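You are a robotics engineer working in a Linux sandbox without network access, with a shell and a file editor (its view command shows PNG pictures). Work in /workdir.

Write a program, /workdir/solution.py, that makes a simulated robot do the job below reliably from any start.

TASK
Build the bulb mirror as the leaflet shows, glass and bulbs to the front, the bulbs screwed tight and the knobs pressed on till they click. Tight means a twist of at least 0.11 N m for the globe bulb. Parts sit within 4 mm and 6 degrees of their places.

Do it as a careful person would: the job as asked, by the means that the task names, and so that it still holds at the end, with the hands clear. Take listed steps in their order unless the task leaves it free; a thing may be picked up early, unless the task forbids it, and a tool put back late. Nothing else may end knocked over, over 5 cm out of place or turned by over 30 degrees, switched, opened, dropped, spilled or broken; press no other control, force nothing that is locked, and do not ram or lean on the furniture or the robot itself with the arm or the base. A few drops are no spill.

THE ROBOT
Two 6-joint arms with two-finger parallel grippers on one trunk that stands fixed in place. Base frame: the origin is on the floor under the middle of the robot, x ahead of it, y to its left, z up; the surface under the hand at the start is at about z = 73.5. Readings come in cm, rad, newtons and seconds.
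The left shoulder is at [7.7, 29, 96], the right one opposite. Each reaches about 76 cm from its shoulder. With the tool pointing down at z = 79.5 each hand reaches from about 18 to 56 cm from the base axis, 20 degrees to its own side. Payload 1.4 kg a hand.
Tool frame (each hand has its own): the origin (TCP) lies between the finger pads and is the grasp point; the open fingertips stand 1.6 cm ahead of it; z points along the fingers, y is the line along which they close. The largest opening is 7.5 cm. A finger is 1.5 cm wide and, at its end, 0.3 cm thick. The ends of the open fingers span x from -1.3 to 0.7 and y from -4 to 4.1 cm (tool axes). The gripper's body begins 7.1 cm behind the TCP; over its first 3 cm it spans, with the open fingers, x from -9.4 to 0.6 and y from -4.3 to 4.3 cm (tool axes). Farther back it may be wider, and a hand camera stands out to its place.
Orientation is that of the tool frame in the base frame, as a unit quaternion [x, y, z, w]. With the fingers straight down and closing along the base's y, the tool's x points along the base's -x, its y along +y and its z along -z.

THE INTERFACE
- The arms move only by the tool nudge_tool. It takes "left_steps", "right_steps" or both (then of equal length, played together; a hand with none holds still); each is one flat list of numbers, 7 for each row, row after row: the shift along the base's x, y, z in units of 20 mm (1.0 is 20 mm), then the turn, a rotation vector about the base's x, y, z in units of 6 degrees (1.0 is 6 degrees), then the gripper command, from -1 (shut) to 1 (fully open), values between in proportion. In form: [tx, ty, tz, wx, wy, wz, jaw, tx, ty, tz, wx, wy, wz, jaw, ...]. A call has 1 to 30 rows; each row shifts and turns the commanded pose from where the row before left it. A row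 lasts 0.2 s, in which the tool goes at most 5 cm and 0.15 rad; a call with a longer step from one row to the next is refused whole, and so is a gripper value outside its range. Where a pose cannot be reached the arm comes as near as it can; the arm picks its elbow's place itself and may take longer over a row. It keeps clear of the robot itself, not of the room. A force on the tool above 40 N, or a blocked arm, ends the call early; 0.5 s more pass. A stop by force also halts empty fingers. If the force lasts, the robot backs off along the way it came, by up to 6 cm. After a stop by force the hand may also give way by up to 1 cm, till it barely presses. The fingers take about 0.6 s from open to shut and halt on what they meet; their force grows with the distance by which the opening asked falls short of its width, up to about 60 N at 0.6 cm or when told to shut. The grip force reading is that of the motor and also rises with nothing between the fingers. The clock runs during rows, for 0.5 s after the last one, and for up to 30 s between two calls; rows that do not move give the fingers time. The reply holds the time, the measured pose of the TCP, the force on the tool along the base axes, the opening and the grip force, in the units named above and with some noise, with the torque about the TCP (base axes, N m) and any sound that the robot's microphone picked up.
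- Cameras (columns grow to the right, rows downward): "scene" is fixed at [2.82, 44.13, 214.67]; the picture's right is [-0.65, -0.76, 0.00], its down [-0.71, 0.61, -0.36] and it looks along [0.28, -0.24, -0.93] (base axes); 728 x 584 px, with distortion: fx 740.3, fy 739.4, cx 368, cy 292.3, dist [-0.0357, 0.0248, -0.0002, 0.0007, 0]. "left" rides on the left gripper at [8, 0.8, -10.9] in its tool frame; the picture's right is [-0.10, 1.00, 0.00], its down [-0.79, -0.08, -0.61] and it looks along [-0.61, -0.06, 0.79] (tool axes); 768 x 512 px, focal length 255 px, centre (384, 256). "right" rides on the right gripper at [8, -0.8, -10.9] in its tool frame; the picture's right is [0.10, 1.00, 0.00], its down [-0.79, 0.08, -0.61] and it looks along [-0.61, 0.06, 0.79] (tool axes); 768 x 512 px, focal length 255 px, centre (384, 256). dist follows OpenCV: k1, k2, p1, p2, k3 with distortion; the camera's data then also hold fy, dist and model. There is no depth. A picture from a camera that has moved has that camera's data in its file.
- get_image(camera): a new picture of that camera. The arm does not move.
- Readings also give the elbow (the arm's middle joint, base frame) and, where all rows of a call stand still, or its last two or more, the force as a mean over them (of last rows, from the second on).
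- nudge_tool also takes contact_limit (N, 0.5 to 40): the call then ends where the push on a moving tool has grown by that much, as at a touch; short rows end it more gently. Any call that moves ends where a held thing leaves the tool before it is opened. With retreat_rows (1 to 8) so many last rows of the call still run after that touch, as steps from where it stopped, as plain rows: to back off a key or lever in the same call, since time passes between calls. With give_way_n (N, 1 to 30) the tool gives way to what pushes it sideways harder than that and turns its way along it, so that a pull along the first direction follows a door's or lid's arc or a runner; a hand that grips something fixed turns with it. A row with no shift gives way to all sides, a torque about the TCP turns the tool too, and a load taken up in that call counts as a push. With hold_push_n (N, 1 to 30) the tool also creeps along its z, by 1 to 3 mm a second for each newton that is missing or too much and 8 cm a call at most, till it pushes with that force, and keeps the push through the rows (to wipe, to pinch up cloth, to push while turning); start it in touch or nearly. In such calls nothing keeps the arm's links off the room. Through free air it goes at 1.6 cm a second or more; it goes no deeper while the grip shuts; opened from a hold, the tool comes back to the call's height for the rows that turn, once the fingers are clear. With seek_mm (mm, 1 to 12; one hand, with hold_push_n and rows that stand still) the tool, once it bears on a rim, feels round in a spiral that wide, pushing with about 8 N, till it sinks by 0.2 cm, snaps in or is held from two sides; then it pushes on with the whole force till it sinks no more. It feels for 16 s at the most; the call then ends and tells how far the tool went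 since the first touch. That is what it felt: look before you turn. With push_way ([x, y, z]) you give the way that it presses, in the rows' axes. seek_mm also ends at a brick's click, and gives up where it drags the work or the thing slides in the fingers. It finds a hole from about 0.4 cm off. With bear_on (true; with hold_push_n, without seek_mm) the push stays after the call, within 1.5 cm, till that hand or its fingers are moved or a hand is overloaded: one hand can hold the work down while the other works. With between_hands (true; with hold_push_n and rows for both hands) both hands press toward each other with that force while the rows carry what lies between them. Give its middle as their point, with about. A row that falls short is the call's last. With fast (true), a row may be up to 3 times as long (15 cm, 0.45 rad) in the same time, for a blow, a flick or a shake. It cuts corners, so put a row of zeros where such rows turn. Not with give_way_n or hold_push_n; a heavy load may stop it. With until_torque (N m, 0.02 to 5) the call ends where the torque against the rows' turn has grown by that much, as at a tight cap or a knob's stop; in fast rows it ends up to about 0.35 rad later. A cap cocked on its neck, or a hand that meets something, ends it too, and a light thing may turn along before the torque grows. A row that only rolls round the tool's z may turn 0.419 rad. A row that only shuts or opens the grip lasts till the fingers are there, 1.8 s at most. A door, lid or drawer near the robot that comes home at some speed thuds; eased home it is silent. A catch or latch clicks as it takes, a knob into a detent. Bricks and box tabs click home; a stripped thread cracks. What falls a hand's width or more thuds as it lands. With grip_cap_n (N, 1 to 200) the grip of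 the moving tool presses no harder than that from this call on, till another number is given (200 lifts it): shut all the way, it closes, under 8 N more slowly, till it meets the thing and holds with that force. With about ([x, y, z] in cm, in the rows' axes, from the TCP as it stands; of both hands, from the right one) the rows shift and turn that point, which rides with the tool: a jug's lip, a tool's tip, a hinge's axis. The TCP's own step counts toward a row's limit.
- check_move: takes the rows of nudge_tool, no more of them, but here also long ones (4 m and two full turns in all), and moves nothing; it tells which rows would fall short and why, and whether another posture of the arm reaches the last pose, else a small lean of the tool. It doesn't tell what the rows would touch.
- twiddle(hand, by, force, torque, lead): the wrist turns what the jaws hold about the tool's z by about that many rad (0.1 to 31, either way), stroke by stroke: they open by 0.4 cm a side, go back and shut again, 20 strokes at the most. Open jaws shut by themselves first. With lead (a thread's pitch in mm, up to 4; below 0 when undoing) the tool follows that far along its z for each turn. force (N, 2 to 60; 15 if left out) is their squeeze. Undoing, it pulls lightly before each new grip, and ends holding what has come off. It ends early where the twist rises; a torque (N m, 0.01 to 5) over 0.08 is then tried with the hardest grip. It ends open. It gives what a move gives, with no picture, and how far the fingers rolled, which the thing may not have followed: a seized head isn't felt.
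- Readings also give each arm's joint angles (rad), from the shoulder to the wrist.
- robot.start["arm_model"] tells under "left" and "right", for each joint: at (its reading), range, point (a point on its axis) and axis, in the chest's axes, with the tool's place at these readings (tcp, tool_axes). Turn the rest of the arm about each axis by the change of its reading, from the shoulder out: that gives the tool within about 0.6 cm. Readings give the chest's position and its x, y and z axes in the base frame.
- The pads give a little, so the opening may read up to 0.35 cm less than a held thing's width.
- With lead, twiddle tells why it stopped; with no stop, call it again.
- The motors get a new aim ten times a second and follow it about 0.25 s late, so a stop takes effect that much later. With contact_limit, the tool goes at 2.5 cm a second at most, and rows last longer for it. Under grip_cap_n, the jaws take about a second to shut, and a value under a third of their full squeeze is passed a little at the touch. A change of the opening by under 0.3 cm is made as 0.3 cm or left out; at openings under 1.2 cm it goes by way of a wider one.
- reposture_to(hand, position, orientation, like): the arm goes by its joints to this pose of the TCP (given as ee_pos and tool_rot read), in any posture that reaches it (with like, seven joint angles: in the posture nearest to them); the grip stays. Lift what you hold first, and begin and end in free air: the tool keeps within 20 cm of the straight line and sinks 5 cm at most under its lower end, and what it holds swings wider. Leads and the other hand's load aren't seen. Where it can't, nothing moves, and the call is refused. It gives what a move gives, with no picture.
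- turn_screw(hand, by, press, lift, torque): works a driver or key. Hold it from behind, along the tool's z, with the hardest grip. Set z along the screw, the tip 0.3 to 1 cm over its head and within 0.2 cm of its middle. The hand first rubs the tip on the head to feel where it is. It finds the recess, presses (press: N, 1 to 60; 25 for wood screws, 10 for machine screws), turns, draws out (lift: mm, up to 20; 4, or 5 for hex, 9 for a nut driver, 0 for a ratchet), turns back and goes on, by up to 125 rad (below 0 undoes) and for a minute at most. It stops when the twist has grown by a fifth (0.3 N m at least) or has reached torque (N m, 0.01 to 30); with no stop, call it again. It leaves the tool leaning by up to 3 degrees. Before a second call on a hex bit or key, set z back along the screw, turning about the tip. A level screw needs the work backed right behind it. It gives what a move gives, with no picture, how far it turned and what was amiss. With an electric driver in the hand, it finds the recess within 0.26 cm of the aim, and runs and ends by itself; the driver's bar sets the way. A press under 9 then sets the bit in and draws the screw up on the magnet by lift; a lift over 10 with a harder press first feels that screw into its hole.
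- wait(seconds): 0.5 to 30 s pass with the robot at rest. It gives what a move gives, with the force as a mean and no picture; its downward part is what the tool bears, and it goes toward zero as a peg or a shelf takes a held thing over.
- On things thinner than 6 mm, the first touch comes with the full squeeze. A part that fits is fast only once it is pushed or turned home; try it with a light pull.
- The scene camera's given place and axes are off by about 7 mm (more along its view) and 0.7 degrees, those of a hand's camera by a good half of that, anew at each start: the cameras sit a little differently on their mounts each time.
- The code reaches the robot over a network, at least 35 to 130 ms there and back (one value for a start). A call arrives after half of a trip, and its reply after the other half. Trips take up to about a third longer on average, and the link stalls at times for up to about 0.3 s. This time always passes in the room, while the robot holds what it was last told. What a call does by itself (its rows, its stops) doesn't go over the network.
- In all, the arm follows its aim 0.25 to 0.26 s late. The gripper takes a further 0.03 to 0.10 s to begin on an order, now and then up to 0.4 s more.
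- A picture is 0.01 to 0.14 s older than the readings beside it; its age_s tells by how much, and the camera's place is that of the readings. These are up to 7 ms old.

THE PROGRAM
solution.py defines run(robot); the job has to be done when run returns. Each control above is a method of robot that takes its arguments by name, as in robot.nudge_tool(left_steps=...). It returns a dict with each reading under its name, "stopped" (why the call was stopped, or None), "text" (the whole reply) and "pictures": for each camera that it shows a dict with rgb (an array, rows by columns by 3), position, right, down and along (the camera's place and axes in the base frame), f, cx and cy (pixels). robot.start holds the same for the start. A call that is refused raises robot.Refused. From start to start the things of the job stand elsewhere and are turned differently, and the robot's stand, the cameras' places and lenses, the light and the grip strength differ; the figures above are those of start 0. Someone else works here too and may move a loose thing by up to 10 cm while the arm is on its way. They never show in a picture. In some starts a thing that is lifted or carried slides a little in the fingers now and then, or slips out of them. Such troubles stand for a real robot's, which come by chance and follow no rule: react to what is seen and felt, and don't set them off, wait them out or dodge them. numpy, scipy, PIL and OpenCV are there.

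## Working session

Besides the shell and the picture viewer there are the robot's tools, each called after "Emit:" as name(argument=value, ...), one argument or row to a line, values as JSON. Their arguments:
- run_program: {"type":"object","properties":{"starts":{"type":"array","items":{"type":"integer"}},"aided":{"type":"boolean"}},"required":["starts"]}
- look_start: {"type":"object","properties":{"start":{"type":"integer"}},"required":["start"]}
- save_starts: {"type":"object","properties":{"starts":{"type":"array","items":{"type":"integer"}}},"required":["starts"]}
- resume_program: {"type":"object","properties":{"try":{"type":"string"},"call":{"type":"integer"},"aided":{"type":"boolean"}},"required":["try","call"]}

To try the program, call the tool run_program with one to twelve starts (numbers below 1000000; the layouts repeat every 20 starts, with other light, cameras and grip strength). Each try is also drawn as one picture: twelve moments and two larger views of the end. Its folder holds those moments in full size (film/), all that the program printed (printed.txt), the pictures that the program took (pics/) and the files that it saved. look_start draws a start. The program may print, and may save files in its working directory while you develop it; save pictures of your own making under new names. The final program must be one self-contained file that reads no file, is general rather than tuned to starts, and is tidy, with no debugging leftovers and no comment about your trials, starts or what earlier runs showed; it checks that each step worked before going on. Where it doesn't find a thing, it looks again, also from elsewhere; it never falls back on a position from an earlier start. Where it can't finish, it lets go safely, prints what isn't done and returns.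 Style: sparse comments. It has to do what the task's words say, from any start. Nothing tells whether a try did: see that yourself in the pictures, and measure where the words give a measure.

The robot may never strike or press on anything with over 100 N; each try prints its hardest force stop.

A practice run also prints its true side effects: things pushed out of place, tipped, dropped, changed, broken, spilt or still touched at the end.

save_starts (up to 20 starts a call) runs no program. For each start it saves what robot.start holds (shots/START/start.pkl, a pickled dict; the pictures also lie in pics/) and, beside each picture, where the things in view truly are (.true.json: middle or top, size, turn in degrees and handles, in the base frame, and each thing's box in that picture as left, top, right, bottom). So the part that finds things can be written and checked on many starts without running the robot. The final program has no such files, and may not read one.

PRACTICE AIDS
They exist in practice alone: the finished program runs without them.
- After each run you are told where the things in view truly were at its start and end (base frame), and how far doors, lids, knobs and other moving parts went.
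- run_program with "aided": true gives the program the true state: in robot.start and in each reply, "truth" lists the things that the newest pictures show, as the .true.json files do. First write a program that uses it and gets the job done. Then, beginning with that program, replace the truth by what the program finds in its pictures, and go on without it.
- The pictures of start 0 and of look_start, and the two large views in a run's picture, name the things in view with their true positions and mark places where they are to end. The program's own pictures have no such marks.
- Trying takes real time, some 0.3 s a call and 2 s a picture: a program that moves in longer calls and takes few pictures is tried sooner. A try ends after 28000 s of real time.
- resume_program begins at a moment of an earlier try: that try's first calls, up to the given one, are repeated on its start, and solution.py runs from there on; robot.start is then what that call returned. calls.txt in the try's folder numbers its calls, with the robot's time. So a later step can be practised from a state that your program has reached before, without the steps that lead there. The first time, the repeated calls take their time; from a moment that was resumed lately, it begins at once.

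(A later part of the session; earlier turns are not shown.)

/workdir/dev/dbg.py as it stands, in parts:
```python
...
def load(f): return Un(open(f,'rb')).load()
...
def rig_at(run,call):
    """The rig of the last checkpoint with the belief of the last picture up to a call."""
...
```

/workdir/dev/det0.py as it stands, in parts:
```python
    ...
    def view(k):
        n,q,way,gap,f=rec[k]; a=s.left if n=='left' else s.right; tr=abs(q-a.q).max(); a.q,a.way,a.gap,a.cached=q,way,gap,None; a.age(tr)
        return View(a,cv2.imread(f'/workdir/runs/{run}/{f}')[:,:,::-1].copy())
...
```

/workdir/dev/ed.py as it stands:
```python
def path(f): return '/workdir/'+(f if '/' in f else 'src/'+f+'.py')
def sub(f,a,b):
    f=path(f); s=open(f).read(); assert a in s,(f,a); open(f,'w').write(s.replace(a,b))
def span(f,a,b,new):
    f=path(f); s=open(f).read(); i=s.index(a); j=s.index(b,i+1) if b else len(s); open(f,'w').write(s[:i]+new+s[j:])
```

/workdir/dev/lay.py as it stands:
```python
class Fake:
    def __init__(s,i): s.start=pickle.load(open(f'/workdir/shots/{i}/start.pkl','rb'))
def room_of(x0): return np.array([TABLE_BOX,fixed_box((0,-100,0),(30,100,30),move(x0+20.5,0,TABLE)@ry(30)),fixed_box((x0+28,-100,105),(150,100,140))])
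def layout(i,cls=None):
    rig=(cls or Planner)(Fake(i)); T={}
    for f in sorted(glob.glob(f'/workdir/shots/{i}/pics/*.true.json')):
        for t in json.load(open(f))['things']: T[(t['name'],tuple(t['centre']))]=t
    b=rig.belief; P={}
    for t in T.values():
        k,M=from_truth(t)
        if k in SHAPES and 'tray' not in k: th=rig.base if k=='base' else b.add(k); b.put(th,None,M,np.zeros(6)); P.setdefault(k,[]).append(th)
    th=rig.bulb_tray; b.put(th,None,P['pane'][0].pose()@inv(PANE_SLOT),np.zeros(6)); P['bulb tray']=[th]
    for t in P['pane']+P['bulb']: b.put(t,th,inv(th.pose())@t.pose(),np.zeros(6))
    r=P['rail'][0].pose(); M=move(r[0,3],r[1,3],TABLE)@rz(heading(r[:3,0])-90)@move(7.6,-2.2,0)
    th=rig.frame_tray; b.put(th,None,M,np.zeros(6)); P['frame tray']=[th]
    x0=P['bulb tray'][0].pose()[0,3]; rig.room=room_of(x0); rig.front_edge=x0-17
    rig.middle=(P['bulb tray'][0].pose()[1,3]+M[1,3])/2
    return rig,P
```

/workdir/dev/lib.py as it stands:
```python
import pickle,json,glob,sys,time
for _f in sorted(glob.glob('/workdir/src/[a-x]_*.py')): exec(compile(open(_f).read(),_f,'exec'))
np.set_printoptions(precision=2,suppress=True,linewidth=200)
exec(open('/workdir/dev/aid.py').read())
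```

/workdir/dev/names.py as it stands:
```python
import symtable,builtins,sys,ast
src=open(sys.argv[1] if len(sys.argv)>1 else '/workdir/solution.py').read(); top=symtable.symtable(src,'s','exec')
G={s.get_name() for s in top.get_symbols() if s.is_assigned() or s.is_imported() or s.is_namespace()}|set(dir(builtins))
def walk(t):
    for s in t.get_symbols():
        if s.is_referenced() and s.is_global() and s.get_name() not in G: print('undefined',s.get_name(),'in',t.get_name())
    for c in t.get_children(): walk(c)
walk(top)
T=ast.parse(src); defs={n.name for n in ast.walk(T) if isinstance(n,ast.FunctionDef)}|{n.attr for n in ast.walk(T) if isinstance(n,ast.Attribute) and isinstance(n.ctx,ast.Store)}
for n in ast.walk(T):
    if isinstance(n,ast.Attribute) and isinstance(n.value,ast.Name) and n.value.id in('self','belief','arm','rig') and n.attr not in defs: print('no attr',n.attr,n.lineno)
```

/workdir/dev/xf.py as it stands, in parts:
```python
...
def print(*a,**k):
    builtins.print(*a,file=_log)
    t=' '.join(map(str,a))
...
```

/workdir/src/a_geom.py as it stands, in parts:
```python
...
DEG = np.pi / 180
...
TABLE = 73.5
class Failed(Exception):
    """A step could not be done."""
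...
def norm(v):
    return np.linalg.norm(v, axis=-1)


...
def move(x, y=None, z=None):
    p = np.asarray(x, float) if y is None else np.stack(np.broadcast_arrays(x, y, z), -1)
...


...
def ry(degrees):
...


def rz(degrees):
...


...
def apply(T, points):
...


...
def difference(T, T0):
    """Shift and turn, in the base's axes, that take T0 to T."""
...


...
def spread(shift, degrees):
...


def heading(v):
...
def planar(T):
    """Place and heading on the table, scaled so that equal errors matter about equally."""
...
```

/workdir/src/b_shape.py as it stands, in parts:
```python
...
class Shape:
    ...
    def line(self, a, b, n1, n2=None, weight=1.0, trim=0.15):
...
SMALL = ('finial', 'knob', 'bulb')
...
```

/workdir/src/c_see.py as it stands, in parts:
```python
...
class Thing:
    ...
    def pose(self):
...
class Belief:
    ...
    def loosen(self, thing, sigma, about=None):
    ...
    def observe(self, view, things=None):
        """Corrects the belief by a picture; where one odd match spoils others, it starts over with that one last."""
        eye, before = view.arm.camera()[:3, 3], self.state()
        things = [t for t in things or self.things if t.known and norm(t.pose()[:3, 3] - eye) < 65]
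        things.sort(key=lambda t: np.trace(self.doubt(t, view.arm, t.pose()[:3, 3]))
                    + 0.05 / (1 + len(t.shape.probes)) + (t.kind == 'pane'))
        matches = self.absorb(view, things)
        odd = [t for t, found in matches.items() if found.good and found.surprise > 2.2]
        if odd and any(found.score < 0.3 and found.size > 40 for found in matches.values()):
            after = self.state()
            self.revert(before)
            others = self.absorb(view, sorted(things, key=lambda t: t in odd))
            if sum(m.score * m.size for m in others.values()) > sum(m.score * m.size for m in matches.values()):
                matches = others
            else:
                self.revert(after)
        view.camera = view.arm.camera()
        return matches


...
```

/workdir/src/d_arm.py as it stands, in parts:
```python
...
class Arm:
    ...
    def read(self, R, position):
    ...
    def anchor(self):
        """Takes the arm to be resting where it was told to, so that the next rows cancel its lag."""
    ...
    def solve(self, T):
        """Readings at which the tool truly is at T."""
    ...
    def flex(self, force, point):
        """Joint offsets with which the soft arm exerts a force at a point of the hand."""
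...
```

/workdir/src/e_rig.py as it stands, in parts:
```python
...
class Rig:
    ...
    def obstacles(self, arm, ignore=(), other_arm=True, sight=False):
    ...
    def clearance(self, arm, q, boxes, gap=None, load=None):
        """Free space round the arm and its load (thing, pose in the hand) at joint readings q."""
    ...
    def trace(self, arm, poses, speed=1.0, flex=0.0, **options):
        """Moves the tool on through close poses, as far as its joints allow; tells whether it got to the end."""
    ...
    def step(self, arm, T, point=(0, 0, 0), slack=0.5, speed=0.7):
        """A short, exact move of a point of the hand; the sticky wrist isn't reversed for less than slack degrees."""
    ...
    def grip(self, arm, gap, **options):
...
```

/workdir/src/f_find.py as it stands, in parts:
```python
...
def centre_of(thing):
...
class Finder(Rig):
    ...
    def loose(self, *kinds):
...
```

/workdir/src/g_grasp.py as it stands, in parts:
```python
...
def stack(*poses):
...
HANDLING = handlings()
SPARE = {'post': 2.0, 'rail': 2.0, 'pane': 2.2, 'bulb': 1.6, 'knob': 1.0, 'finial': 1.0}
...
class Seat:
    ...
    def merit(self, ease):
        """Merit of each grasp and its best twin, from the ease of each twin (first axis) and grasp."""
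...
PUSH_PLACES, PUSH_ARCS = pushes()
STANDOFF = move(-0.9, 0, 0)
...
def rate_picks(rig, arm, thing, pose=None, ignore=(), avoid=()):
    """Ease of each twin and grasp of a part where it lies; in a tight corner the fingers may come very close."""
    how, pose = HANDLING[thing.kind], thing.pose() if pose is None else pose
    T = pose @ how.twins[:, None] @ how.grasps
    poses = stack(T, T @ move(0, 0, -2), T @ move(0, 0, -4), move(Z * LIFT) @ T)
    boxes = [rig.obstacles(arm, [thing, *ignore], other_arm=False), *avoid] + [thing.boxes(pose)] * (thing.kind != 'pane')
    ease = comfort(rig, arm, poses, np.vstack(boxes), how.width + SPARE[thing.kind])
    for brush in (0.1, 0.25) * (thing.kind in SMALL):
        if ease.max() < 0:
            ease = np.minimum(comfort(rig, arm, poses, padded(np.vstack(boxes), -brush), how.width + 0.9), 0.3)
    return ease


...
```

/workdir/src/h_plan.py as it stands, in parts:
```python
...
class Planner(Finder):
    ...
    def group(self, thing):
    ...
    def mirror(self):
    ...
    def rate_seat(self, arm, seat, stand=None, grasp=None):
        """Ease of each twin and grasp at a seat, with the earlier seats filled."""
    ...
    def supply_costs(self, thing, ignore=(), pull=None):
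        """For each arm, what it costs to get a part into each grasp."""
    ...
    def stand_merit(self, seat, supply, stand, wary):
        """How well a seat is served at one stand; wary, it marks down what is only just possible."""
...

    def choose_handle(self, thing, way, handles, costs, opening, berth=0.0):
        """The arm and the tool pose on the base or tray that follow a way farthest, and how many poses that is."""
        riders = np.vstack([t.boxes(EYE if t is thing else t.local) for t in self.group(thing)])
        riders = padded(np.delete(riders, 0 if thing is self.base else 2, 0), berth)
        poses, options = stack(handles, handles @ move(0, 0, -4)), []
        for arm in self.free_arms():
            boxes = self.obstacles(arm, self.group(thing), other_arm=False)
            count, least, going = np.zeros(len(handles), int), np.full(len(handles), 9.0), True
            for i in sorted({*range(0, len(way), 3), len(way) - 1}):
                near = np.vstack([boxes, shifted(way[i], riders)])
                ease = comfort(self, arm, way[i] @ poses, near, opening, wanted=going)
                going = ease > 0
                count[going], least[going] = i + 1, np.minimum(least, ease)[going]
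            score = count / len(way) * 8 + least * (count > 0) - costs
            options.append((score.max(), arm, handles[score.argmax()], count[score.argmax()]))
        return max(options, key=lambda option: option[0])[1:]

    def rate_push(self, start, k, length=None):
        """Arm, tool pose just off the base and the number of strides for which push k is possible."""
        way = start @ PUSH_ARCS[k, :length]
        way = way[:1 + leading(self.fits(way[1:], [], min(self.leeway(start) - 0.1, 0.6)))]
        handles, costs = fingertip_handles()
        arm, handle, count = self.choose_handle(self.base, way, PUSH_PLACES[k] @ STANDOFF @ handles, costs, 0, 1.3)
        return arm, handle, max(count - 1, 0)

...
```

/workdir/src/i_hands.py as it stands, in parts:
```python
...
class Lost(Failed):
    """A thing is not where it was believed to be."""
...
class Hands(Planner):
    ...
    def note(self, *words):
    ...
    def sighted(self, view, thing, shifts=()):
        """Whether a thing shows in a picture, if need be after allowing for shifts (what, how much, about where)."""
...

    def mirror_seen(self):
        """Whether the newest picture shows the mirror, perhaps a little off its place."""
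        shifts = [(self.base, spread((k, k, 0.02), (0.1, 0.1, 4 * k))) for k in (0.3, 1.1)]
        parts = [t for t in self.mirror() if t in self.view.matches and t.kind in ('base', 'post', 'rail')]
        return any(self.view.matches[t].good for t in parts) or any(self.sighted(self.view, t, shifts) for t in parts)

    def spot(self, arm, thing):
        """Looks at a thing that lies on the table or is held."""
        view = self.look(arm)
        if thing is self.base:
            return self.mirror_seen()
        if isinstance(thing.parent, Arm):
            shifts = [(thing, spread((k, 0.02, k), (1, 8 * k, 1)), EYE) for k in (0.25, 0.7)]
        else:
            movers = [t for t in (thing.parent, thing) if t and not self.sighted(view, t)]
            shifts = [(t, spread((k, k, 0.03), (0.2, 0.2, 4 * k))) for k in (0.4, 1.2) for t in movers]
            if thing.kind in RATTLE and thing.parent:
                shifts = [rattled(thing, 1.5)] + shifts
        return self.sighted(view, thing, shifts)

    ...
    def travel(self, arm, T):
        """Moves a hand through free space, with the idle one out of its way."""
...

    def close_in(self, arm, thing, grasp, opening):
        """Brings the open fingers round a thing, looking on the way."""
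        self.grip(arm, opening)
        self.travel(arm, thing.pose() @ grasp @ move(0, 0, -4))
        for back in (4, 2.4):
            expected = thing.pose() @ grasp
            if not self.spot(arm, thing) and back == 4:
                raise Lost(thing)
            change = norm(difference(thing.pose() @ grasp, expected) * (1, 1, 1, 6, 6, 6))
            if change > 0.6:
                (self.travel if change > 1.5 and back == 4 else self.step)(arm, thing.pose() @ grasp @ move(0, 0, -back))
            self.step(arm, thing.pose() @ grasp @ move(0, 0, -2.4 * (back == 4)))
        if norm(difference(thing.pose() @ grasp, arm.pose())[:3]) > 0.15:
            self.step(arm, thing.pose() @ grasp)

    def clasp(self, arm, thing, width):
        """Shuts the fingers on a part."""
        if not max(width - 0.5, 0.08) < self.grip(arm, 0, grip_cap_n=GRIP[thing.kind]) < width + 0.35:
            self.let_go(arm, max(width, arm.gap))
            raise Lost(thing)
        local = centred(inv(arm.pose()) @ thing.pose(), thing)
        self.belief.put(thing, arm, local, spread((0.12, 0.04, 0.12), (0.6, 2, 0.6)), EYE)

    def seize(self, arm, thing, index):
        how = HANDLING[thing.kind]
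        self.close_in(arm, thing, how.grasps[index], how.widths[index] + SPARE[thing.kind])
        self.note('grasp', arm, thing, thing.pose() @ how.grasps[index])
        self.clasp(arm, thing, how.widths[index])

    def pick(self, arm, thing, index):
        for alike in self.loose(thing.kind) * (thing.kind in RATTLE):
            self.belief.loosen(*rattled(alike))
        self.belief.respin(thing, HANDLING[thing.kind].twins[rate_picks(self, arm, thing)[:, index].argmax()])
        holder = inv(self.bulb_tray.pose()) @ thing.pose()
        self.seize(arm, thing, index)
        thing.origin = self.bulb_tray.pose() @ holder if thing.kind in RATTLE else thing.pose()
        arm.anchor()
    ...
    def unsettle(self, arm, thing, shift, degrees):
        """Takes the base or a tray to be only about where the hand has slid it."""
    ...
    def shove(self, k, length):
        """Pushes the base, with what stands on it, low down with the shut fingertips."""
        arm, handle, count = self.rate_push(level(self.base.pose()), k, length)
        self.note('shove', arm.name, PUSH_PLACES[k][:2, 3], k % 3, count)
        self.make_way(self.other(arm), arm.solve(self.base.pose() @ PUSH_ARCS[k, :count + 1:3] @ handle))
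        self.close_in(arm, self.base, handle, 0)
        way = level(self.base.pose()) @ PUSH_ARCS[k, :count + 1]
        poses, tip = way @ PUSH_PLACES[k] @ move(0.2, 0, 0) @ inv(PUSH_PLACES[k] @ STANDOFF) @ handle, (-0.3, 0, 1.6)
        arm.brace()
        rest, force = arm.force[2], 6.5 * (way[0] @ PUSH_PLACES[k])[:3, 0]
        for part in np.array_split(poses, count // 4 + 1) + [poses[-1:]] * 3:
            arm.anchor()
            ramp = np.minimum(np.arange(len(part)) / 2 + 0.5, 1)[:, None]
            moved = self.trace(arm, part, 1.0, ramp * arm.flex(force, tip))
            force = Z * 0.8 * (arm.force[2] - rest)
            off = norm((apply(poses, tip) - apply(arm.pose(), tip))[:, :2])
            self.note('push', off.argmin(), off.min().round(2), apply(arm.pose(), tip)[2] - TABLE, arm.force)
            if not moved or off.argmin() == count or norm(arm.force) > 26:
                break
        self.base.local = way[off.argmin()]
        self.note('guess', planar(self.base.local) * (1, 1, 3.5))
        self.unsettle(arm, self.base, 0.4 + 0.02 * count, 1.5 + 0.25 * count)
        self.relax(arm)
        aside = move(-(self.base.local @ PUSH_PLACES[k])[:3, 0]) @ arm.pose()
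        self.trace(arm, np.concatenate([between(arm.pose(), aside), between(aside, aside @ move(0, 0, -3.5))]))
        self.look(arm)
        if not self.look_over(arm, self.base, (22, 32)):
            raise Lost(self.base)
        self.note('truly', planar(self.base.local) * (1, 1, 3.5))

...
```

```bash
cd /workdir; cat > dev/t.py <<'EOF'
exec(open('/workdir/dev/ed.py').read())
# approach
span('i_hands','    def close_in(','    def clasp(','''    def close_in(self, arm, thing, grasp, opening):
        """Brings the open fingers round a thing, looking on the way."""
        def room():
            q = arm.solve(thing.pose() @ grasp @ move(0, 0, [0, -2]))
            return self.clearance(arm, q, self.obstacles(arm, self.group(thing), other_arm=False)).min()

        self.grip(arm, opening)
        planned = min(room(), 0)
        self.travel(arm, thing.pose() @ grasp @ move(0, 0, -4))
        rest = arm.force
        for back in (4, 2.4):
            expected = thing.pose() @ grasp
            if not self.spot(arm, thing) and back == 4:
                raise Lost(thing)
            change = norm(difference(thing.pose() @ grasp, expected) * (1, 1, 1, 6, 6, 6))
            if change > 0.6 and room() < planned - 0.15:
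                raise Failed(f'the {thing.kind} has been moved')
            if change > 0.6:
                (self.travel if change > 1.5 and back == 4 else self.step)(arm, thing.pose() @ grasp @ move(0, 0, -back))
            self.reach_in(arm, thing, thing.pose() @ grasp @ move(0, 0, -2.4 * (back == 4)), rest)
        if norm(difference(thing.pose() @ grasp, arm.pose())[:3]) > 0.15:
            self.reach_in(arm, thing, thing.pose() @ grasp, rest)

    def reach_in(self, arm, thing, T, rest):
        """A step toward a thing, taken back where the fingers come down on something."""
        self.step(arm, T)
        self.note('reach', thing.kind, arm.force - rest)
        if self.reply['stopped'] or norm(arm.force - rest) > 10:
            arm.anchor()
            self.line(arm, arm.pose() @ move(0, 0, -3.5))
            for near in self.loose(*HANDLING):
                if norm(apply(near.pose(), centre_of(near)) - T[:3, 3]) < 12:
                    self.belief.loosen(near, spread((0.4, 0.4, 0.03), (0.2, 0.2, 3)))
            raise Lost(thing)

''')
sub('i_hands','''        self.close_in(arm, thing, how.grasps[index], how.widths[index] + SPARE[thing.kind])
        self.note('grasp', arm, thing, thing.pose() @ how.grasps[index])
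        self.clasp(arm, thing, how.widths[index])
''','''        grasp, width, spare = how.grasps[index], how.widths[index], SPARE[thing.kind]
        boxes = self.obstacles(arm, [thing], other_arm=False)
        cramped = self.clearance(arm, arm.solve(thing.pose() @ grasp), boxes, width + spare)[0] < 0
        self.close_in(arm, thing, grasp, width + (0.9 if cramped else spare))
        self.note('grasp', arm, thing, thing.pose() @ grasp)
        self.clasp(arm, thing, width)
''')
sub('g_grasp',"(0.1, 0.25) * (thing.kind in SMALL)","(0.1, 0.25) * (thing.kind != 'pane')")
# mirror seen
span('i_hands','    def mirror_seen(','    def spot(','''    def mirror_seen(self, share=0.0):
        """Whether the newest picture shows more than a share of the mirror, perhaps a little off its place."""
        shifts = [(self.base, spread((k, k, 0.02), (0.1, 0.1, 4 * k))) for k in (0.3, 1.1)]
        matches = self.view.matches
        parts = [t for t in self.mirror() if t in matches and t.kind in ('base', 'post', 'rail')]

        def agreed():
            return sum(matches[t].size * (matches[t].good - share) for t in parts) > 0

        return agreed() or any(not matches[t].good and self.sighted(self.view, t, shifts) and agreed() for t in parts)

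''')
sub('i_hands','            return self.mirror_seen()\n','            return self.mirror_seen(0.5)\n')
sub('c_see',"found.good and found.surprise > 2.2]","found.good and (found.surprise > 2.2 or found.doubt > 8)]")
# shove
sub('i_hands','''        for part in np.array_split(poses, count // 4 + 1) + [poses[-1:]] * 3:
            arm.anchor()
            ramp = np.minimum(np.arange(len(part)) / 2 + 0.5, 1)[:, None]
            moved = self.trace(arm, part, 1.0, ramp * arm.flex(force, tip))
            force = Z * 0.8 * (arm.force[2] - rest)
            off = norm((apply(poses, tip) - apply(arm.pose(), tip))[:, :2])
            self.note('push', off.argmin(), off.min().round(2), apply(arm.pose(), tip)[2] - TABLE, arm.force)
            if not moved or off.argmin() == count or norm(arm.force) > 26:
                break
        self.base.local = way[off.argmin()]
        self.note('guess', planar(self.base.local) * (1, 1, 3.5))
        self.unsettle(arm, self.base, 0.4 + 0.02 * count, 1.5 + 0.25 * count)
''','''        made = -1
        for _ in range(count // 3 + 4):
            part = poses[made + 1:made + 5]
            ramp = np.minimum(np.arange(len(part)) / 2 + 0.5, 1)[:, None]
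            arm.anchor()
            moved = self.trace(arm, part, 1.0, ramp * arm.flex(force, tip), contact_limit=18)
            force = Z * 0.8 * (arm.force[2] - rest)
            made = norm((apply(poses, tip) - apply(arm.pose(), tip))[:, :2]).argmin()
            self.note('push', made, apply(arm.pose(), tip)[2] - TABLE, arm.force)
            if not moved or made == count or norm(arm.force) > 21:
                break
        self.base.local = way[made]
        self.note('guess', planar(self.base.local) * (1, 1, 3.5))
        self.unsettle(arm, self.base, 0.4 + 0.02 * made, 1.5 + 0.25 * made)
''')
sub('h_plan','''    def choose_handle(self, thing, way, handles, costs, opening, berth=0.0):
''','''    def choose_handle(self, thing, way, handles, costs, opening, berth=0.0, bent=()):
''')
sub('h_plan',"stack(handles, handles @ move(0, 0, -4)), []","stack(handles, handles @ move(0, 0, -4), *bent), []")
sub('h_plan','''        arm, handle, count = self.choose_handle(self.base, way, PUSH_PLACES[k] @ STANDOFF @ handles, costs, 0, 1.3)
''','''        # Under load the soft wrist runs ahead of the fingertips.
        ready, bent = PUSH_PLACES[k] @ STANDOFF @ handles, PUSH_PLACES[k] @ move(Z * 1.5) @ ry(9) @ move(-Z * 1.5) @ handles
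        arm, handle, count = self.choose_handle(self.base, way, ready, costs, 0, 0.6, [bent])
''')
EOF
python3 dev/t.py; python3 dev/names.py; grep -n "def tool" -A6 src/a_geom.py; sed -n 95,225p src/b_shape.py
```

```text
137:def tool(p, yaw=0, pitch=0, roll=0):
138-    """Tool pose at p: pitch 0 points down, 90 along the yaw with the camera underneath."""
139-    return move(p) @ rz(yaw) @ ry(180 - np.asarray(pitch)) @ rz(roll)
140-
141-
142-# ---------------------------------------------------------------- arm kinematics
143-
BASE_TOP, POCKET_X, POCKET_Y, POCKET_DEPTH = 2.97, 10.5, 2.2, 2.2
SHAFT_X, SHAFT_Y, SHAFT_TOP = 3.95, -3.0, 4.1
POST_TOP, STUD_TOP, GROOVE_Y = 18.2, 23.1, 0.4
PANE_WIDTH, PANE_HEIGHT = 18.4, 15.9
MOUTH, BULB_TIP, BULB_RADIUS = -2.8, 4.4, 2.0
SOCKETS = {'post': [move(0, MOUTH, z) @ rx(90) for z in (6.8, 14.4)],
           'rail': [move(x, MOUTH, 0) @ rx(90) for x in (-4, 4)]}
TRAY_FLOOR = 0.4
NESTS = [move(x, y, 4.98) for y in (-5.5, 2.0) for x in (7.4, 0, -7.4)]
PIVOT = move(0, 0, -3.8)
PANE_SLOT = move(0, 11.5, 0.7)


def add_sockets(s, kind):
    for T in SOCKETS[kind]:
        s.ring(T, 1.13, (0, 1), (1, 0), 0.7)
        s.ring(T @ move(0, 0, -0.2), 0.68, weight=0.5, count=14)
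        s.solid(T[:3, 3] - (1.1, 0, 1.1), T[:3, 3] + (1.1, 1.5, 1.1), 0.6)


def base_shape():
    s = Shape()
    s.box((-14.5, -6, 0), (14.5, 6, BASE_TOP))
    for sign in (-1, 1):
        s.outline(move(sign * POCKET_X, POCKET_Y, BASE_TOP - 0.14), 1.82, 1.52)
        s.cone(move(sign * SHAFT_X, SHAFT_Y, 0), 0.3, BASE_TOP, 0.3, SHAFT_TOP - 0.15, 0.3)
    return s.finish()


def post_shape():
    s = Shape()
    s.box((-1.8, -1.5, 0), (1.8, 1.5, POST_TOP))
    s.cone(EYE, 0.46, POST_TOP, 0.46, STUD_TOP - 0.3)
    s.solid((-0.45, -0.45, POST_TOP), (0.45, 0.45, STUD_TOP), 0.3)
    add_sockets(s, 'post')
    return s.finish()


def rail_shape():
    s = Shape()
    s.box((-12.3, -1.5, -1.8), (12.3, 1.5, 1.8))
    add_sockets(s, 'rail')
    for x, flip in itertools.product((-POCKET_X, POCKET_X), (0, 180)):
        s.ring(move(x, 0, 0) @ rx(flip) @ move(0, 0, 1.65), 0.5, weight=0.5, count=12)
    return s.finish()


def pane_shape():
    s = Shape()
    s.box((-PANE_WIDTH / 2, -0.2, 0), (PANE_WIDTH / 2, 0.2, PANE_HEIGHT), 0.7)
    return s.finish()


def bulb_shape():
    s = Shape()
    s.balls.append(BULB_RADIUS)
    s.cone(EYE, 0.65, 0.3 - BULB_TIP, 0.65, -2.7, 1.5)
    s.cone(EYE, 0.68, -2.65, 1.0, -1.8)
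    s.solid(-np.full(3, BULB_RADIUS), np.full(3, BULB_RADIUS), BULB_RADIUS)
    s.solid((-0.65, -0.65, -BULB_TIP), (0.65, 0.65, -1), 0.5)
    return s.finish()


def knob_shape():
    s = Shape()
    s.ring(move(0, 0, 1.82), 0.96)
    s.ring(EYE, 1.2, (1, 0), weight=0.5)
    s.cone(EYE, 1.2, 0, 1.2, 1.6)
    s.solid((-1.15, -1.15, 0), (1.15, 1.15, 1.8), 0.6)
    return s.finish()


def finial_shape():
    s = Shape()
    s.ring(EYE, 0.92, (1, 0), weight=0.5)
    s.cone(EYE, 0.92, 0, 0.92, 1.4)
    s.ring(move(0, 0, 2.5), 1.05, (1, 0.2), weight=0.7)
    s.ring(move(0, 0, 3.25), 0.58, weight=0.5, count=12)
    s.solid((-1, -1, 0), (1, 1, 3.3), 0.7)
    return s.finish()


def tray_shape(with_bulbs):
    s = Shape()
    s.outline(move(0, 0, 1.55), 12.95, 15.95, 0.4, 2.5)
    s.solid((-13, -16, -1), (13, 16, TRAY_FLOOR))
    for sign in (-1, 1):
        s.solid((sign * 12.7 - 0.3, -16, 0), (sign * 12.7 + 0.3, 16, 1.6))
        s.solid((-13, sign * 15.7 - 0.3, 0), (13, sign * 15.7 + 0.3, 1.6))
    if with_bulbs:
        s.box((-9.9, -8.0, 0), (9.9, 4.5, 1.85), 0.5)
        s.box((-11.2, 9.8, 0), (11.2, 13.2, 2.6), 0.5)
    return s.finish()


def finger_shape(side, gap):
    """Outline of a hand's own fingers as its camera sees them."""
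    s = Shape()
    strokes = [(-1, [(0.71, -0.2, 0.91), (0.67, -0.63, -1.35), (0.71, -2.34, -5.49)]),
               (1, [(0.66, 0.25, 1.03), (0.7, 0.67, -1.42), (0.62, 2.28, -5.05), (0.51, 2.37, -7.25)])]
    if gap > 7:
        strokes += [(-1, [(-0.62, 0.23, 0.59), (-5.85, -0.23, -4.69)]),
                    (1, [(-0.85, -0.06, 1.07), (-4.9, 0.22, -3.23)]),
                    (1, [(1.01, -1.44, -6.65), (0.99, -3.37, -6.64)]),
                    (0, [(0.27, -1.87, -7.25), (0.26, 0.2, -7.25)])]
    for finger, points in strokes:
        points = (np.array(points) + Y * finger * gap / 2) * (1, side, 1)
            s.line(a, b, X - Z)
    return s.finish()


SHAPES = {'base': base_shape(), 'post': post_shape(), 'rail': rail_shape(), 'pane': pane_shape(),
          'bulb': bulb_shape(), 'knob': knob_shape(), 'finial': finial_shape(),
          'frame tray': tray_shape(False), 'bulb tray': tray_shape(True)}
SMALL = ('finial', 'knob', 'bulb')


def arm_spheres(gap):
    """Link, centre, radius and extra berth of spheres that cover an arm."""
    rows = [(1, 0, 0, z, 4.3, 1.2) for z in (0, 7, 14, 20, 26.4)]
    rows += [(2, x, 0, 6, 3.5, 1.2) for x in (2, 8, 14, 19)] + [(2, 24.5, 0, 5, 3.6, 1.2)]
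    rows += [(3, 3, 0, 2, 3.6, 1), (3, 7.4, 0, 5.5, 3.9, 1), (4, 0, 0, 0, 3.6, 1), (4, 3.5, 0, 0, 3.2, 1)]
    rows += [(6, -4.4, 0, -11, 3.3, 0.6), (6, 8.9, 0, -12.4, 2.3, 0.6)]
    rows += [(6, x, 0, -13, 1.2, 0.6) for x in (0.5, 3, 5.5)]
    rows += [(6, x, y, -8.4, 1.8, 0.5) for x in (-0.9, -4.4, -7.8) for y in (-2.8, 0, 2.8)]
    fingers = [(1.4, 0.2, (-1.1, -0.3, 0.5)), (0.5, 0.24, (-1.8, -0.7, 0.45)), (-0.5, 0.3, (-2.6, -1.1, 0.4)),
               (-1.6, 0.4, (-3.3, -1.5, 0.3)), (-3, 0.7, (-3.9, 0)), (-4.6, 1.05, (-6, -3.2, -0.3)),
               (-6.2, 1.2, (-8.4, -4.4, -0.5))]
    rows += [(6, x, sign * (gap / 2 + r), z, r, 0) for z, r, xs in fingers for x in xs for sign in (-1, 1)]
    return np.array(rows)
```

```bash
cd /workdir; sed -n 20,60p runs/028_start66/log.txt | cut -c1-200; sed -n 105,170p runs/028_start66/log.txt | cut -c1-200; cat dev/planall.sh; cat dev/plan0.py
```

```text
  look 28 r bu0.64/3/2 bu0.71/5/1 bu0.86/2/0 bu0.75/1/1 bu0.67/1/0 bu0.64/1/0 pa0.69/3/0
  found knob [ 37.76 -33.45  73.91] 0.0 again
  found knob [ 37.68 -39.77  73.9 ] -0.0 
  look 30 r bu0.91/1/3 kn0.97/1/2 bu0.73/1/1 bu0.89/1/1 bu0.64/2/1 bu0.70/1/0 pa0.73/0/0
  found knob [ 37.65 -39.75  73.9 ] -0.0 again
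  look 32 l fi0.70/3/2 ba0.66/3/2 po0.79/3/0 po0.80/1/0 fr0.55/1/0 fi0.80/1/1 ra0.77/1/0 pa0.59/0/1
  look 34 r ba0.87/2/3 po0.80/2/0 po0.82/0/0 fr0.79/1/0 ra0.84/1/0
checkpoint surveyed 34 t 72.9
STAND [58.33 -0.94] 3.508354649267438e-15 14
drag right 22 30
  look 39 r ba0.84/1/4 bu0.73/1/0
  look 41 r ba0.80/2/2 bu0.75/0/0
haul [ 4.76  2.34 -0.01  0.    0.    1.  ] [-7.7 -6.1  2.3] [ 0.7  -0.9  -0.61] 2.16
haul [3.77 3.08 0.   0.   0.   0.82] [-4.6 -5.6  0.3] [ 0.56 -0.51 -0.79] 2.23
haul [2.47 2.06 0.   0.   0.   0.59] [-4.7 -6.8  0.7] [ 0.3  -0.41 -1.  ] 2.29
haul [1.62 0.89 0.   0.   0.   0.39] [-2.8 -6.1  0. ] [ 0.49 -0.17 -0.9 ] 2.32
haul [0.48 0.3  0.   0.   0.   0.19] [-4.5 -4.9 -0.1] [ 0.42 -0.07 -0.93] 2.26
haul [-0.55 -0.17  0.    0.    0.    0.01] [ 5.5 -1.4  1.6] [ 0.08  0.09 -1.04] 2.23
haul [-0.61 -0.21  0.    0.    0.   -0.  ] [ 6.9 -1.2  1.1] [-0.02  0.26 -0.99] 2.23
haul [-0.58 -0.29  0.    0.    0.   -0.  ] [8.3 1.9 0.1] [-0.34  0.3  -0.93] 2.21
haul [-0.45 -0.2   0.    0.    0.   -0.01] [9.3 2.6 0.4] [-0.44  0.38 -0.7 ] 2.2
  look 57 r bu0.79/1/3 bu0.56/2/1 bu0.78/1/1 bu0.64/1/1 pa0.77/1/1 bu0.70/1/1 ba0.83/1/15
drag right 4 10
  look 60 r bu0.59/1/1 ba0.83/1/1 pa0.77/1/0 bu0.78/1/1 bu0.75/1/0 bu0.70/1/0 bu0.71/1/0
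  look 62 r bu0.57/1/1 ba0.82/2/1 bu0.71/1/1 bu0.80/0/0 pa0.76/1/0 bu0.67/0/0 bu0.75/1/0
haul [ 0.35  0.33  0.01 -0.   -0.    0.13] [-5.  -3.4  0.4] [ 0.44 -0.07 -0.43] 2.15
haul [-0.22  0.46  0.    0.    0.    0.05] [-3.5 -6.3  0.7] [ 0.83  0.22 -0.48] 2.15
haul [-0.57  0.58  0.    0.    0.    0.02] [ 1.5 -3.6 -3.4] [ 0.43  0.08 -0.52] 2.15
haul [-0.45  0.22  0.    0.    0.   -0.  ] [ 5.8 -5.1  2. ] [ 0.72  0.34 -0.39] 2.15
haul [-0.41  0.15  0.    0.    0.   -0.  ] [ 6.  -4.9 -0.5] [ 0.75  0.23 -0.41] 2.15
  look 73 r bu0.55/2/2 bu0.77/0/1 bu0.72/2/1 pa0.78/1/1 bu0.67/0/0 ba0.85/1/16
SEAT 0 post left
  look 76 l ra0.68/2/3 fr0.64/2/1 po0.05/0/1 po0.76/2/1 ba0.85/2/1
  look 79 l fr0.79/2/2 ra0.19/0/1 po0.17/1/1 po0.05/0/1 ba0.83/2/1
   !82 stopped in row 3 (left hand): the force on the tool passed its limit at 44 N (the readings 
grasp post 82 [-0.37 -0.58 -2.39] [ 2.17 -0.7  -0.85]
  look 85 l fr0.69/2/2 po0.12/1/1 ra0.78/1/1 fi0.59/1/1 ba0.83/1/1 bu0.50/1/1 po0.72/4/3
checkpoint fetched 85 t 183.8
  look 88 l po0.69/1/1 pa0.60/2/3
  look 91 r ba0.76/2/2 pa0.90/2/1 po0.79/1/1 po0.36/3/0 fr0.75/1/0 fi0.55/1/1
seen 91 d [0.02 0.06 3.43] [0.4 0.  0.4] sd [0.6 0.4 0.4] F [-0.58 -1.53  0.2 ] gap 3.53
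press 139 d [ 0.04  0.11 -0.27] [ 0.3 -0.   0.1] sd [1.2 0.8 1.1] F [ 0.09 -1.74  8.3 ] gap 3.52 7.6
  look 141 r bu0.53/1/0 pa0.65/1/1 ba0.79/1/1 po0.36/1/0 po0.86/1/3
pressed 141 d [0.08 0.01 0.1 ] [ 0.6 -0.5  0.4] sd [1.7 0.6 0.5] F [ 2.06  5.32 -2.8 ] gap 3.52
  look 144 l bu0.74/2/4 bu0.52/1/1 pa0.71/2/0 po0.72/2/3
left 144 d [ 0.04 -0.01  0.11] [ 0.1  0.3 -0.1] sd [0.4 0.4 0.4] F [ 1.44  0.76 -1.4 ] gap 4.52 0.0
checkpoint done 144 t 267.4
SEAT 1 post left
drag left 7 7
  look 147 l po0.20/3/3 fi0.61/2/2 fr0.49/1/1 ra0.74/1/2 ba0.72/2/1 po0.83/1/1
  look 149 l po0.15/1/1 fr0.85/0/1 fi0.58/1/1 ra0.73/1/1 ba0.69/1/1 po0.59/1/0
haul [-3.48  0.27  0.25  0.01 -0.   -0.  ] [3.7 0.1 3. ] [0.05 0.54 0.05] 0.38
haul [-2.3   0.19  0.    0.    0.    0.  ] [ 3.8 -0.9 11.7] [-0.13  0.71  0.1 ] 0.38
haul [-0.34  0.1   0.    0.    0.    0.  ] [ 2.3 -1.   0. ] [ 0.11  0.38 -0.01] 0.38
haul [ 0.38 -0.1   0.    0.    0.   -0.  ] [-1.3  0.6  6.6] [-0.07 -0.07 -0.09] 0.37
haul [ 0.35 -0.02  0.    0.    0.    0.  ] [-3.1  0.2  5.7] [ 0.11 -0.26 -0.22] 0.37
haul [ 0.34 -0.12  0.    0.    0.   -0.  ] [-4.4  1.7  9.9] [-0.37 -0.48 -0.37] 0.38
  look 161 l ba0.72/2/2 po0.63/0/0 fi0.28/1/1 po0.69/2/18 fr0.49/0/1 ra0.06/3/2
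  look 164 l fr0.26/1/2 fi0.67/1/2 ra0.07/1/2 po0.78/3/1 ba0.75/1/1 po0.54/1/1 bu0.45/0/0
  look 166 l fr0.05/0/1 po0.77/1/1 ra0.04/1/1 fi0.64/0/1 ba0.73/2/1 po0.55/1/1 bu0.35/1/0
grasp post 168 [ 0.14 -0.1  -0.48] [ 0.61  0.22 -0.1 ]
  look 171 l fr0.04/2/2 ra0.08/2/2 fi0.63/2/2 ba0.75/2/1 po0.53/1/1 bu0.29/1/0 po0.70/4/3
checkpoint fetched 171 t 307.4
  look 173 l ba0.78/1/4 po0.64/1/1 po0.69/1/2
  look 176 r ba0.77/2/3 fr0.37/0/0 po0.67/3/2 ra0.58/1/0
seen 176 d [0.24 0.03 3.18] [-0.  -0.1  0.6] sd [0.6 0.3 0.3] F [ 0.06 -0.19 -1.2 ] gap 3.62
  look 178 l po0.67/1/0 ba0.73/0/2 po0.65/1/1
  look 179 r ba0.77/0/1 po0.68/2/0 fr0.34/0/0 ra0.58/1/0
near 180 d [ 0.06 -0.02  2.49] [ 0.2 -0.5  0.1] sd [0.5 0.4 0.4] F [ 0.96  0.29 -0.1 ] gap 3.62
checkpoint lined up 180 t 325.1
press 181 d [ 0.02 -0.03  2.1 ] [-0.1 -0.5  0.1] sd [0.5 0.4 0.5] F [-0.39 -1.48 -0.5 ] gap 3.62 -0.4
press 182 d [0.02 0.03 1.9 ] [ 0.1 -0.7  0.1] sd [0.6 0.5 0.6] F [-0.94 -2.79  1.5 ] gap 3.62 1.6
press 183 d [0.09 0.22 1.94] [ 0.6 -0.6 -0.3] sd [0.6 0.5 0.6] F [-0.59 -4.98  1.5 ] gap 3.58 1.6
press 184 d [0.09 0.21 1.92] [ 0.8 -0.3  0.1] sd [0.7 0.5 0.6] F [ 0.86 -3.92  3.3 ] gap 3.58 3.4
press 185 d [0.1  0.21 1.89] [ 0.9 -0.1  0.2] sd [0.7 0.6 0.7] F [-0.6 -5.3  5.2] gap 3.58 5.3
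  look 187 r fr0.36/0/0 ra0.57/1/0 ba0.76/1/2 po0.67/1/4
pressed 187 d [0.11 0.03 2.07] [-0.1  0.3 -0. ] sd [1.3 0.5 0.4] F [ 0.04  2.31 -2.8 ] gap 3.58
  look 189 l ba0.89/1/3 po0.63/1/2 po0.72/1/3
  look 191 l ba0.88/0/2 po0.65/1/1 po0.67/0/1
  look 194 r fi0.72/0/2 ba0.75/1/2 fr0.48/1/1 ra0.63/2/0 po0.61/1/1 fi0.48/0/0
seen 194 d [ 0.11 -0.02  3.51] [ 0.   0.1 -0.5] sd [0.6 0.4 0.3] F [ 0.93 -0.66 -0.7 ] gap 3.58
  look 196 l po0.72/0/0 ba0.78/0/2 po0.77/1/1
  look 197 r fr0.53/0/0 ba0.74/1/0 po0.67/1/0 ra0.64/1/0 fi0.66/1/0 fi0.46/0/0
near 198 d [-0.    0.04  2.43] [ 0.2 -0.4 -0.2] sd [0.5 0.4 0.4] F [ 0.46 -1.53  0.1 ] gap 3.58
checkpoint lined up 198 t 345.7
press 199 d [-0.11 -0.02  2.12] [-0.1 -0.4 -0.2] sd [0.5 0.4 0.4] F [-0.78 -1.91 -0.3 ] gap 3.58 -0.4
press 200 d [-0.07  0.19  1.97] [ 0.4 -0.6  0.3] sd [0.6 0.5 0.5] F [-0.29 -3.85  1.4 ] gap 3.58 1.3
press 201 d [0.07 0.29 1.98] [ 1.1 -0.7  0.3] sd [0.6 0.5 0.5] F [-0.92 -4.56  3.5 ] gap 3.58 3.4
press 202 d [-0.07  0.28  1.95] [ 0.8 -0.6  0.4] sd [0.7 0.6 0.7] F [-1.23 -3.51  1.7 ] gap 3.58 1.6
press 203 d [0.1  0.27 1.9 ] [ 0.6 -0.7  0.3] sd [0.7 0.6 0.7] F [-0.54 -3.72  1.9 ] gap 3.58 1.8
press 204 d [0.06 0.2  1.91] [ 0.2 -0.4  0.3] sd [0.8 0.6 0.8] F [ 1.17 -1.11  1.6 ] gap 3.58 1.5
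press 205 d [0.05 0.02 1.64] [-0.   0.1  0.1] sd [0.8 0.6 0.8] F [0.38 3.56 0.7 ] gap 3.58 0.6
press 206 d [-0.06  0.06  1.51] [0.1 0.2 0.3] sd [0.8 0.6 0.8] F [-0.03  2.5   1.4 ] gap 3.58 1.3
press 207 d [-0.05  0.04  1.2 ] [0.3 0.3 0.2] sd [0.8 0.7 0.8] F [0.87 2.98 0.4 ] gap 3.58 0.3
press 208 d [0.07 0.01 0.53] [0.3 0.4 0.1] sd [0.9 0.7 0.8] F [-0.74  0.72  0.9 ] gap 3.58 0.8
press 209 d [-0.04 -0.02  0.15] [0.1 0.6 0.3] sd [0.9 0.7 0.9] F [0.6  1.12 1.1 ] gap 3.58 1.0
press 210 d [ 0.12  0.   -0.11] [-0.1  0.5 -0.3] sd [0.9 0.7 0.9] F [ 0.59 -1.6   1.7 ] gap 3.58 1.6
press 211 d [ 0.09  0.04 -0.18] [ 0.   0.4 -0.5] sd [0.9 0.7 0.9] F [ 0.77 -3.94  5.8 ] gap 3.58 5.7
press 212 d [ 0.16  0.23 -0.19] [ 0.8  0.2 -0.6] sd [0.9 0.7 0.9] F [ 0.46 -4.98  7.6 ] gap 3.58 7.5
  look 214 r fr0.51/0/0 ra0.63/1/0 fi0.70/0/0 fi0.43/0/0 ba0.76/1/1 po0.60/1/3
pressed 214 d [0.03 0.1  0.02] [-0.2  0.6 -1.1] sd [1.3 0.6 0.5] F [-0.03 -3.35  0.3 ] gap 3.58
  look 218 l ba0.65/1/3 po0.63/1/1 po0.80/1/2 pa0.25/1/1
left 218 d [-0.03  0.01  0.02] [-0.2  0.1 -0.2] sd [0.3 0.4 0.3] F [ 0.39  1.48 -2.  ] gap 4.57 0.0
checkpoint done 218 t 370.5
TROUBLE 218 NoPlan('there is no place for the mirror from which a pane can be fitted') choose_stand < relocate < fill < <lambda>
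TROUBLE 219 NoPlan('there is no place for the mirror from which a pane can be fitted') choose_stand < relocate < fill < <lambda>
TROUBLE 219 NoPlan('there is no place for the mirror from which a pane can be fitted') choose_stand < relocate < fill < <lambda>
cd /workdir; o=${1:-0}; (timeout 560 python dev/plan0.py $(seq $o $((o+${2:-20}/2-1))) > /tmp/a.txt 2>&1 &  timeout 560 python dev/plan0.py $(seq $((o+${2:-20}/2)) $((o+${2:-20}-1))) > /tmp/b.txt 2>&1; wait); cat /tmp/a.txt /tmp/b.txt > /tmp/c.txt; grep -c OK /tmp/c.txt; grep "FAIL\|TROUBLE\|Error" /tmp/c.txt | cut -c1-330 | head -8
exec(open('/workdir/dev/lib.py').read()); exec(open('/workdir/dev/lay.py').read())
f=lambda T:'(%.0f,%.0f|%.0f)'%(*T[:2,3],heading(T[:3,1]))
class Dry(Builder):
    def say(s,w): s.out.append(w)
    def note(s,tag,*w):
        if tag=='stand': s.say('STAND(%.0f,%.0f|%.0f)x%d'%(*w[0],w[1],w[2]))
        if tag=='trouble':
            s.say('TROUBLE[%s]'%w[0]); s.n=getattr(s,'n',0)+1
            if s.n>5: raise Hopeless('many')
    def noise(s,a,b): r=s.rng; return move(*r.normal(0,a,2),0)@rz(r.normal(0,b))
    def drag(s,thing,way):
        handles,width=(wall_handles(),2.25) if thing is s.base else (rim_handles(),0.5)
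        arm,h,n=s.choose_handle(thing,way,*handles,width+1.2)
        if n<min(4,len(way)): raise NoPlan('no hand can move the '+thing.kind)
        s.say('%s%s%d/%d'%('d' if thing is s.base else 'tray',arm.name[0],n,len(way))); thing.local=way[n-1]@s.noise(0.25,0.8)
    def shove(s,k,length):
        arm,h,n=s.rate_push(level(s.base.pose()),k,length)
        s.base.local=s.base.local@PUSH_ARCS[k,n]@s.noise(0.25+0.025*n,1+0.12*n); s.say('p%s%d'%(arm.name[0],n)+f(s.base.local))
    def pick(s,arm,thing,j):
        s.belief.respin(thing,HANDLING[thing.kind].twins[rate_picks(s,arm,thing)[:,j].argmax()]); thing.origin=thing.pose()
        s.belief.put(thing,arm,inv(HANDLING[thing.kind].grasps[j]),np.zeros(6))
    def put_down(s,arm,thing,pose): s.say('relay'); s.belief.put(thing,None,pose,np.zeros(6))
    def hand_over(s,arm,thing,merit):
        how=HANDLING[thing.kind]; i,j,T=s.plan_handover(thing,arm,merit,rate_picks(s,s.other(arm),thing).max(0)-how.costs); s.say('hand'); thing.origin=thing.pose()
        s.belief.put(thing,arm,inv(how.grasps[j]),np.zeros(6))
    def fit(s,arm,seat,thing):
        span=s.orient(arm,seat,thing); s.say(seat.kind[:2]+arm.name[0].upper()+(str(span) if seat.kind=='bulb' else ''))
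        s.belief.put(thing,s.base,seat.local,np.zeros(6)); seat.thing=thing; seat.done=True
    def back_off(s): pass
    def inspect(s): pass
def plan(i):
    global s
    t0=time.time(); s,P=layout(i%20,Dry); s.rng=np.random.default_rng(i); s.belief.rng=np.random.default_rng(i); s.out=[f(s.base.pose())]
    s.area=np.array([(s.front_edge-1,s.bulb_tray.pose()[1,3]-24),(s.front_edge+37,s.frame_tray.pose()[1,3]+22)])
    try: s.assemble()
    except Hopeless as e: s.say('HOPELESS')
    print(i,'%.0fs'%(time.time()-t0),'OK' if all(x.done for x in s.seats) else 'FAIL',' '.join(s.out),flush=True)
if __name__=='__main__':
    for i in map(int,sys.argv[1:]): plan(i)
```

```bash
cd /workdir; cat > dev/t.py <<'EOF'
exec(open('/workdir/dev/lib.py').read()); exec(open('/workdir/dev/dbg.py').read()); exec(open('/workdir/dev/common.py').read())
for call in (34,73,218):
    s,n=load(f'/workdir/runs/028_start66/c{(34 if call<218 else 218):04d}.pkl') if call!=73 else (rig_at('028_start66',73),0)
    seat=s.seats[2]; pane=s.loose('pane')[0]
    sup=s.supply_costs(pane)
    print(call,'base',s.base.pose()[:3,3],heading(s.base.pose()[:3,1]),'errors',[ (a.errors[0]/DEG).round(1) for a in s.belief.arms])
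    for a in s.belief.arms: print(' supply',a.name,np.sort(sup[a])[:5],(sup[a]<5).sum())
    for T in [s.base.pose()]+[move(x,-0.94,TABLE)@rz(yaw-90) for x in (54.3,56.3,58.33,59) for yaw in (0,)]:
        out=[]
        for a in s.belief.arms:
            ease=s.rate_seat(a,seat,T); m=seat.merit(ease)[0]
            out.append((a.name[0],(ease>0).sum(),round(ease.max(),2),round((m-sup[a]).max(),2)))
        print('  ',T[:2,3],round(heading(T[:3,1]),1),out, round(s.stand_merit(seat,sup,T,True),2))
EOF
python3 dev/t.py
```

```text
34 base [51.79 -4.18 73.51] -79.23186828088664 errors [array([-0.1,  0.8, -0.1,  3.9, -2.8,  6.6]), array([-0. , -0.1,  0.2, -2.1,  1.4,  1.3])]
 supply left [3.02 3.02 3.03 3.03 3.03] 67
 supply right [0.66 0.66 0.66 0.66 0.66] 86
   [51.79 -4.18] -79.2 [('l', np.int64(0), np.float64(-9.0), np.float64(-12.49)), ('r', np.int64(0), np.float64(-9.0), np.float64(-9.86))] -9
   [54.3  -0.94] 0.0 [('l', np.int64(0), np.float64(-9.0), np.float64(-12.49)), ('r', np.int64(0), np.float64(-9.0), np.float64(-9.86))] -9
   [56.3  -0.94] 0.0 [('l', np.int64(0), np.float64(-9.0), np.float64(-12.49)), ('r', np.int64(0), np.float64(-9.0), np.float64(-9.86))] -9
   [58.33 -0.94] 0.0 [('l', np.int64(0), np.float64(-9.0), np.float64(-12.49)), ('r', np.int64(0), np.float64(-9.0), np.float64(-9.86))] -9
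   [59.   -0.94] 0.0 [('l', np.int64(0), np.float64(-9.0), np.float64(-12.49)), ('r', np.int64(0), np.float64(-9.0), np.float64(-9.86))] -9
73 base [57.99 -1.83 73.49] -16.582142607096554 errors [array([-0.3,  0.8, -0.1,  3.9, -2.8,  6.6]), array([ 0.2,  0.2,  0.2, -2.3,  1.4,  1.4])]
 supply left [3.04 3.04 3.05 3.05 3.05] 67
 supply right [0.66 0.66 0.66 0.66 0.66] 77
   [57.99 -1.83] -16.6 [('l', np.int64(0), np.float64(-9.0), np.float64(-12.51)), ('r', np.int64(0), np.float64(-9.0), np.float64(-9.89))] -9
   [54.3  -0.94] 0.0 [('l', np.int64(0), np.float64(-9.0), np.float64(-12.51)), ('r', np.int64(0), np.float64(-9.0), np.float64(-9.89))] -9
   [56.3  -0.94] 0.0 [('l', np.int64(0), np.float64(-9.0), np.float64(-12.51)), ('r', np.int64(0), np.float64(-9.0), np.float64(-9.89))] -9
   [58.33 -0.94] 0.0 [('l', np.int64(0), np.float64(-9.0), np.float64(-12.51)), ('r', np.int64(0), np.float64(-9.0), np.float64(-9.89))] -9
   [59.   -0.94] 0.0 [('l', np.int64(0), np.float64(-9.0), np.float64(-12.51)), ('r', np.int64(0), np.float64(-9.0), np.float64(-9.89))] -9
218 base [58.05 -1.73 73.48] -16.837007846309476 errors [array([-0.2, -0. ,  0.2,  4.1, -2.5,  6.8]), array([ 0.4,  0.2,  0.7, -2.7,  1.6,  1.8])]
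 supply left [3.   3.   3.01 3.01 3.01] 76
 supply right [0.66 0.66 0.66 0.66 0.66] 102
   [58.05 -1.73] -16.8 [('l', np.int64(0), np.float64(-9.0), np.float64(-12.45)), ('r', np.int64(0), np.float64(-9.0), np.float64(-9.84))] -9
   [54.3  -0.94] 0.0 [('l', np.int64(0), np.float64(-9.0), np.float64(-12.45)), ('r', np.int64(0), np.float64(-9.0), np.float64(-9.84))] -9
   [56.3  -0.94] 0.0 [('l', np.int64(0), np.float64(-9.0), np.float64(-12.45)), ('r', np.int64(0), np.float64(-9.0), np.float64(-9.84))] -9
   [58.33 -0.94] 0.0 [('l', np.int64(0), np.float64(-9.0), np.float64(-12.45)), ('r', np.int64(0), np.float64(-9.0), np.float64(-9.84))] -9
   [59.   -0.94] 0.0 [('l', np.int64(0), np.float64(-9.0), np.float64(-12.45)), ('r', np.int64(0), np.float64(-9.0), np.float64(-9.84))] -9
```

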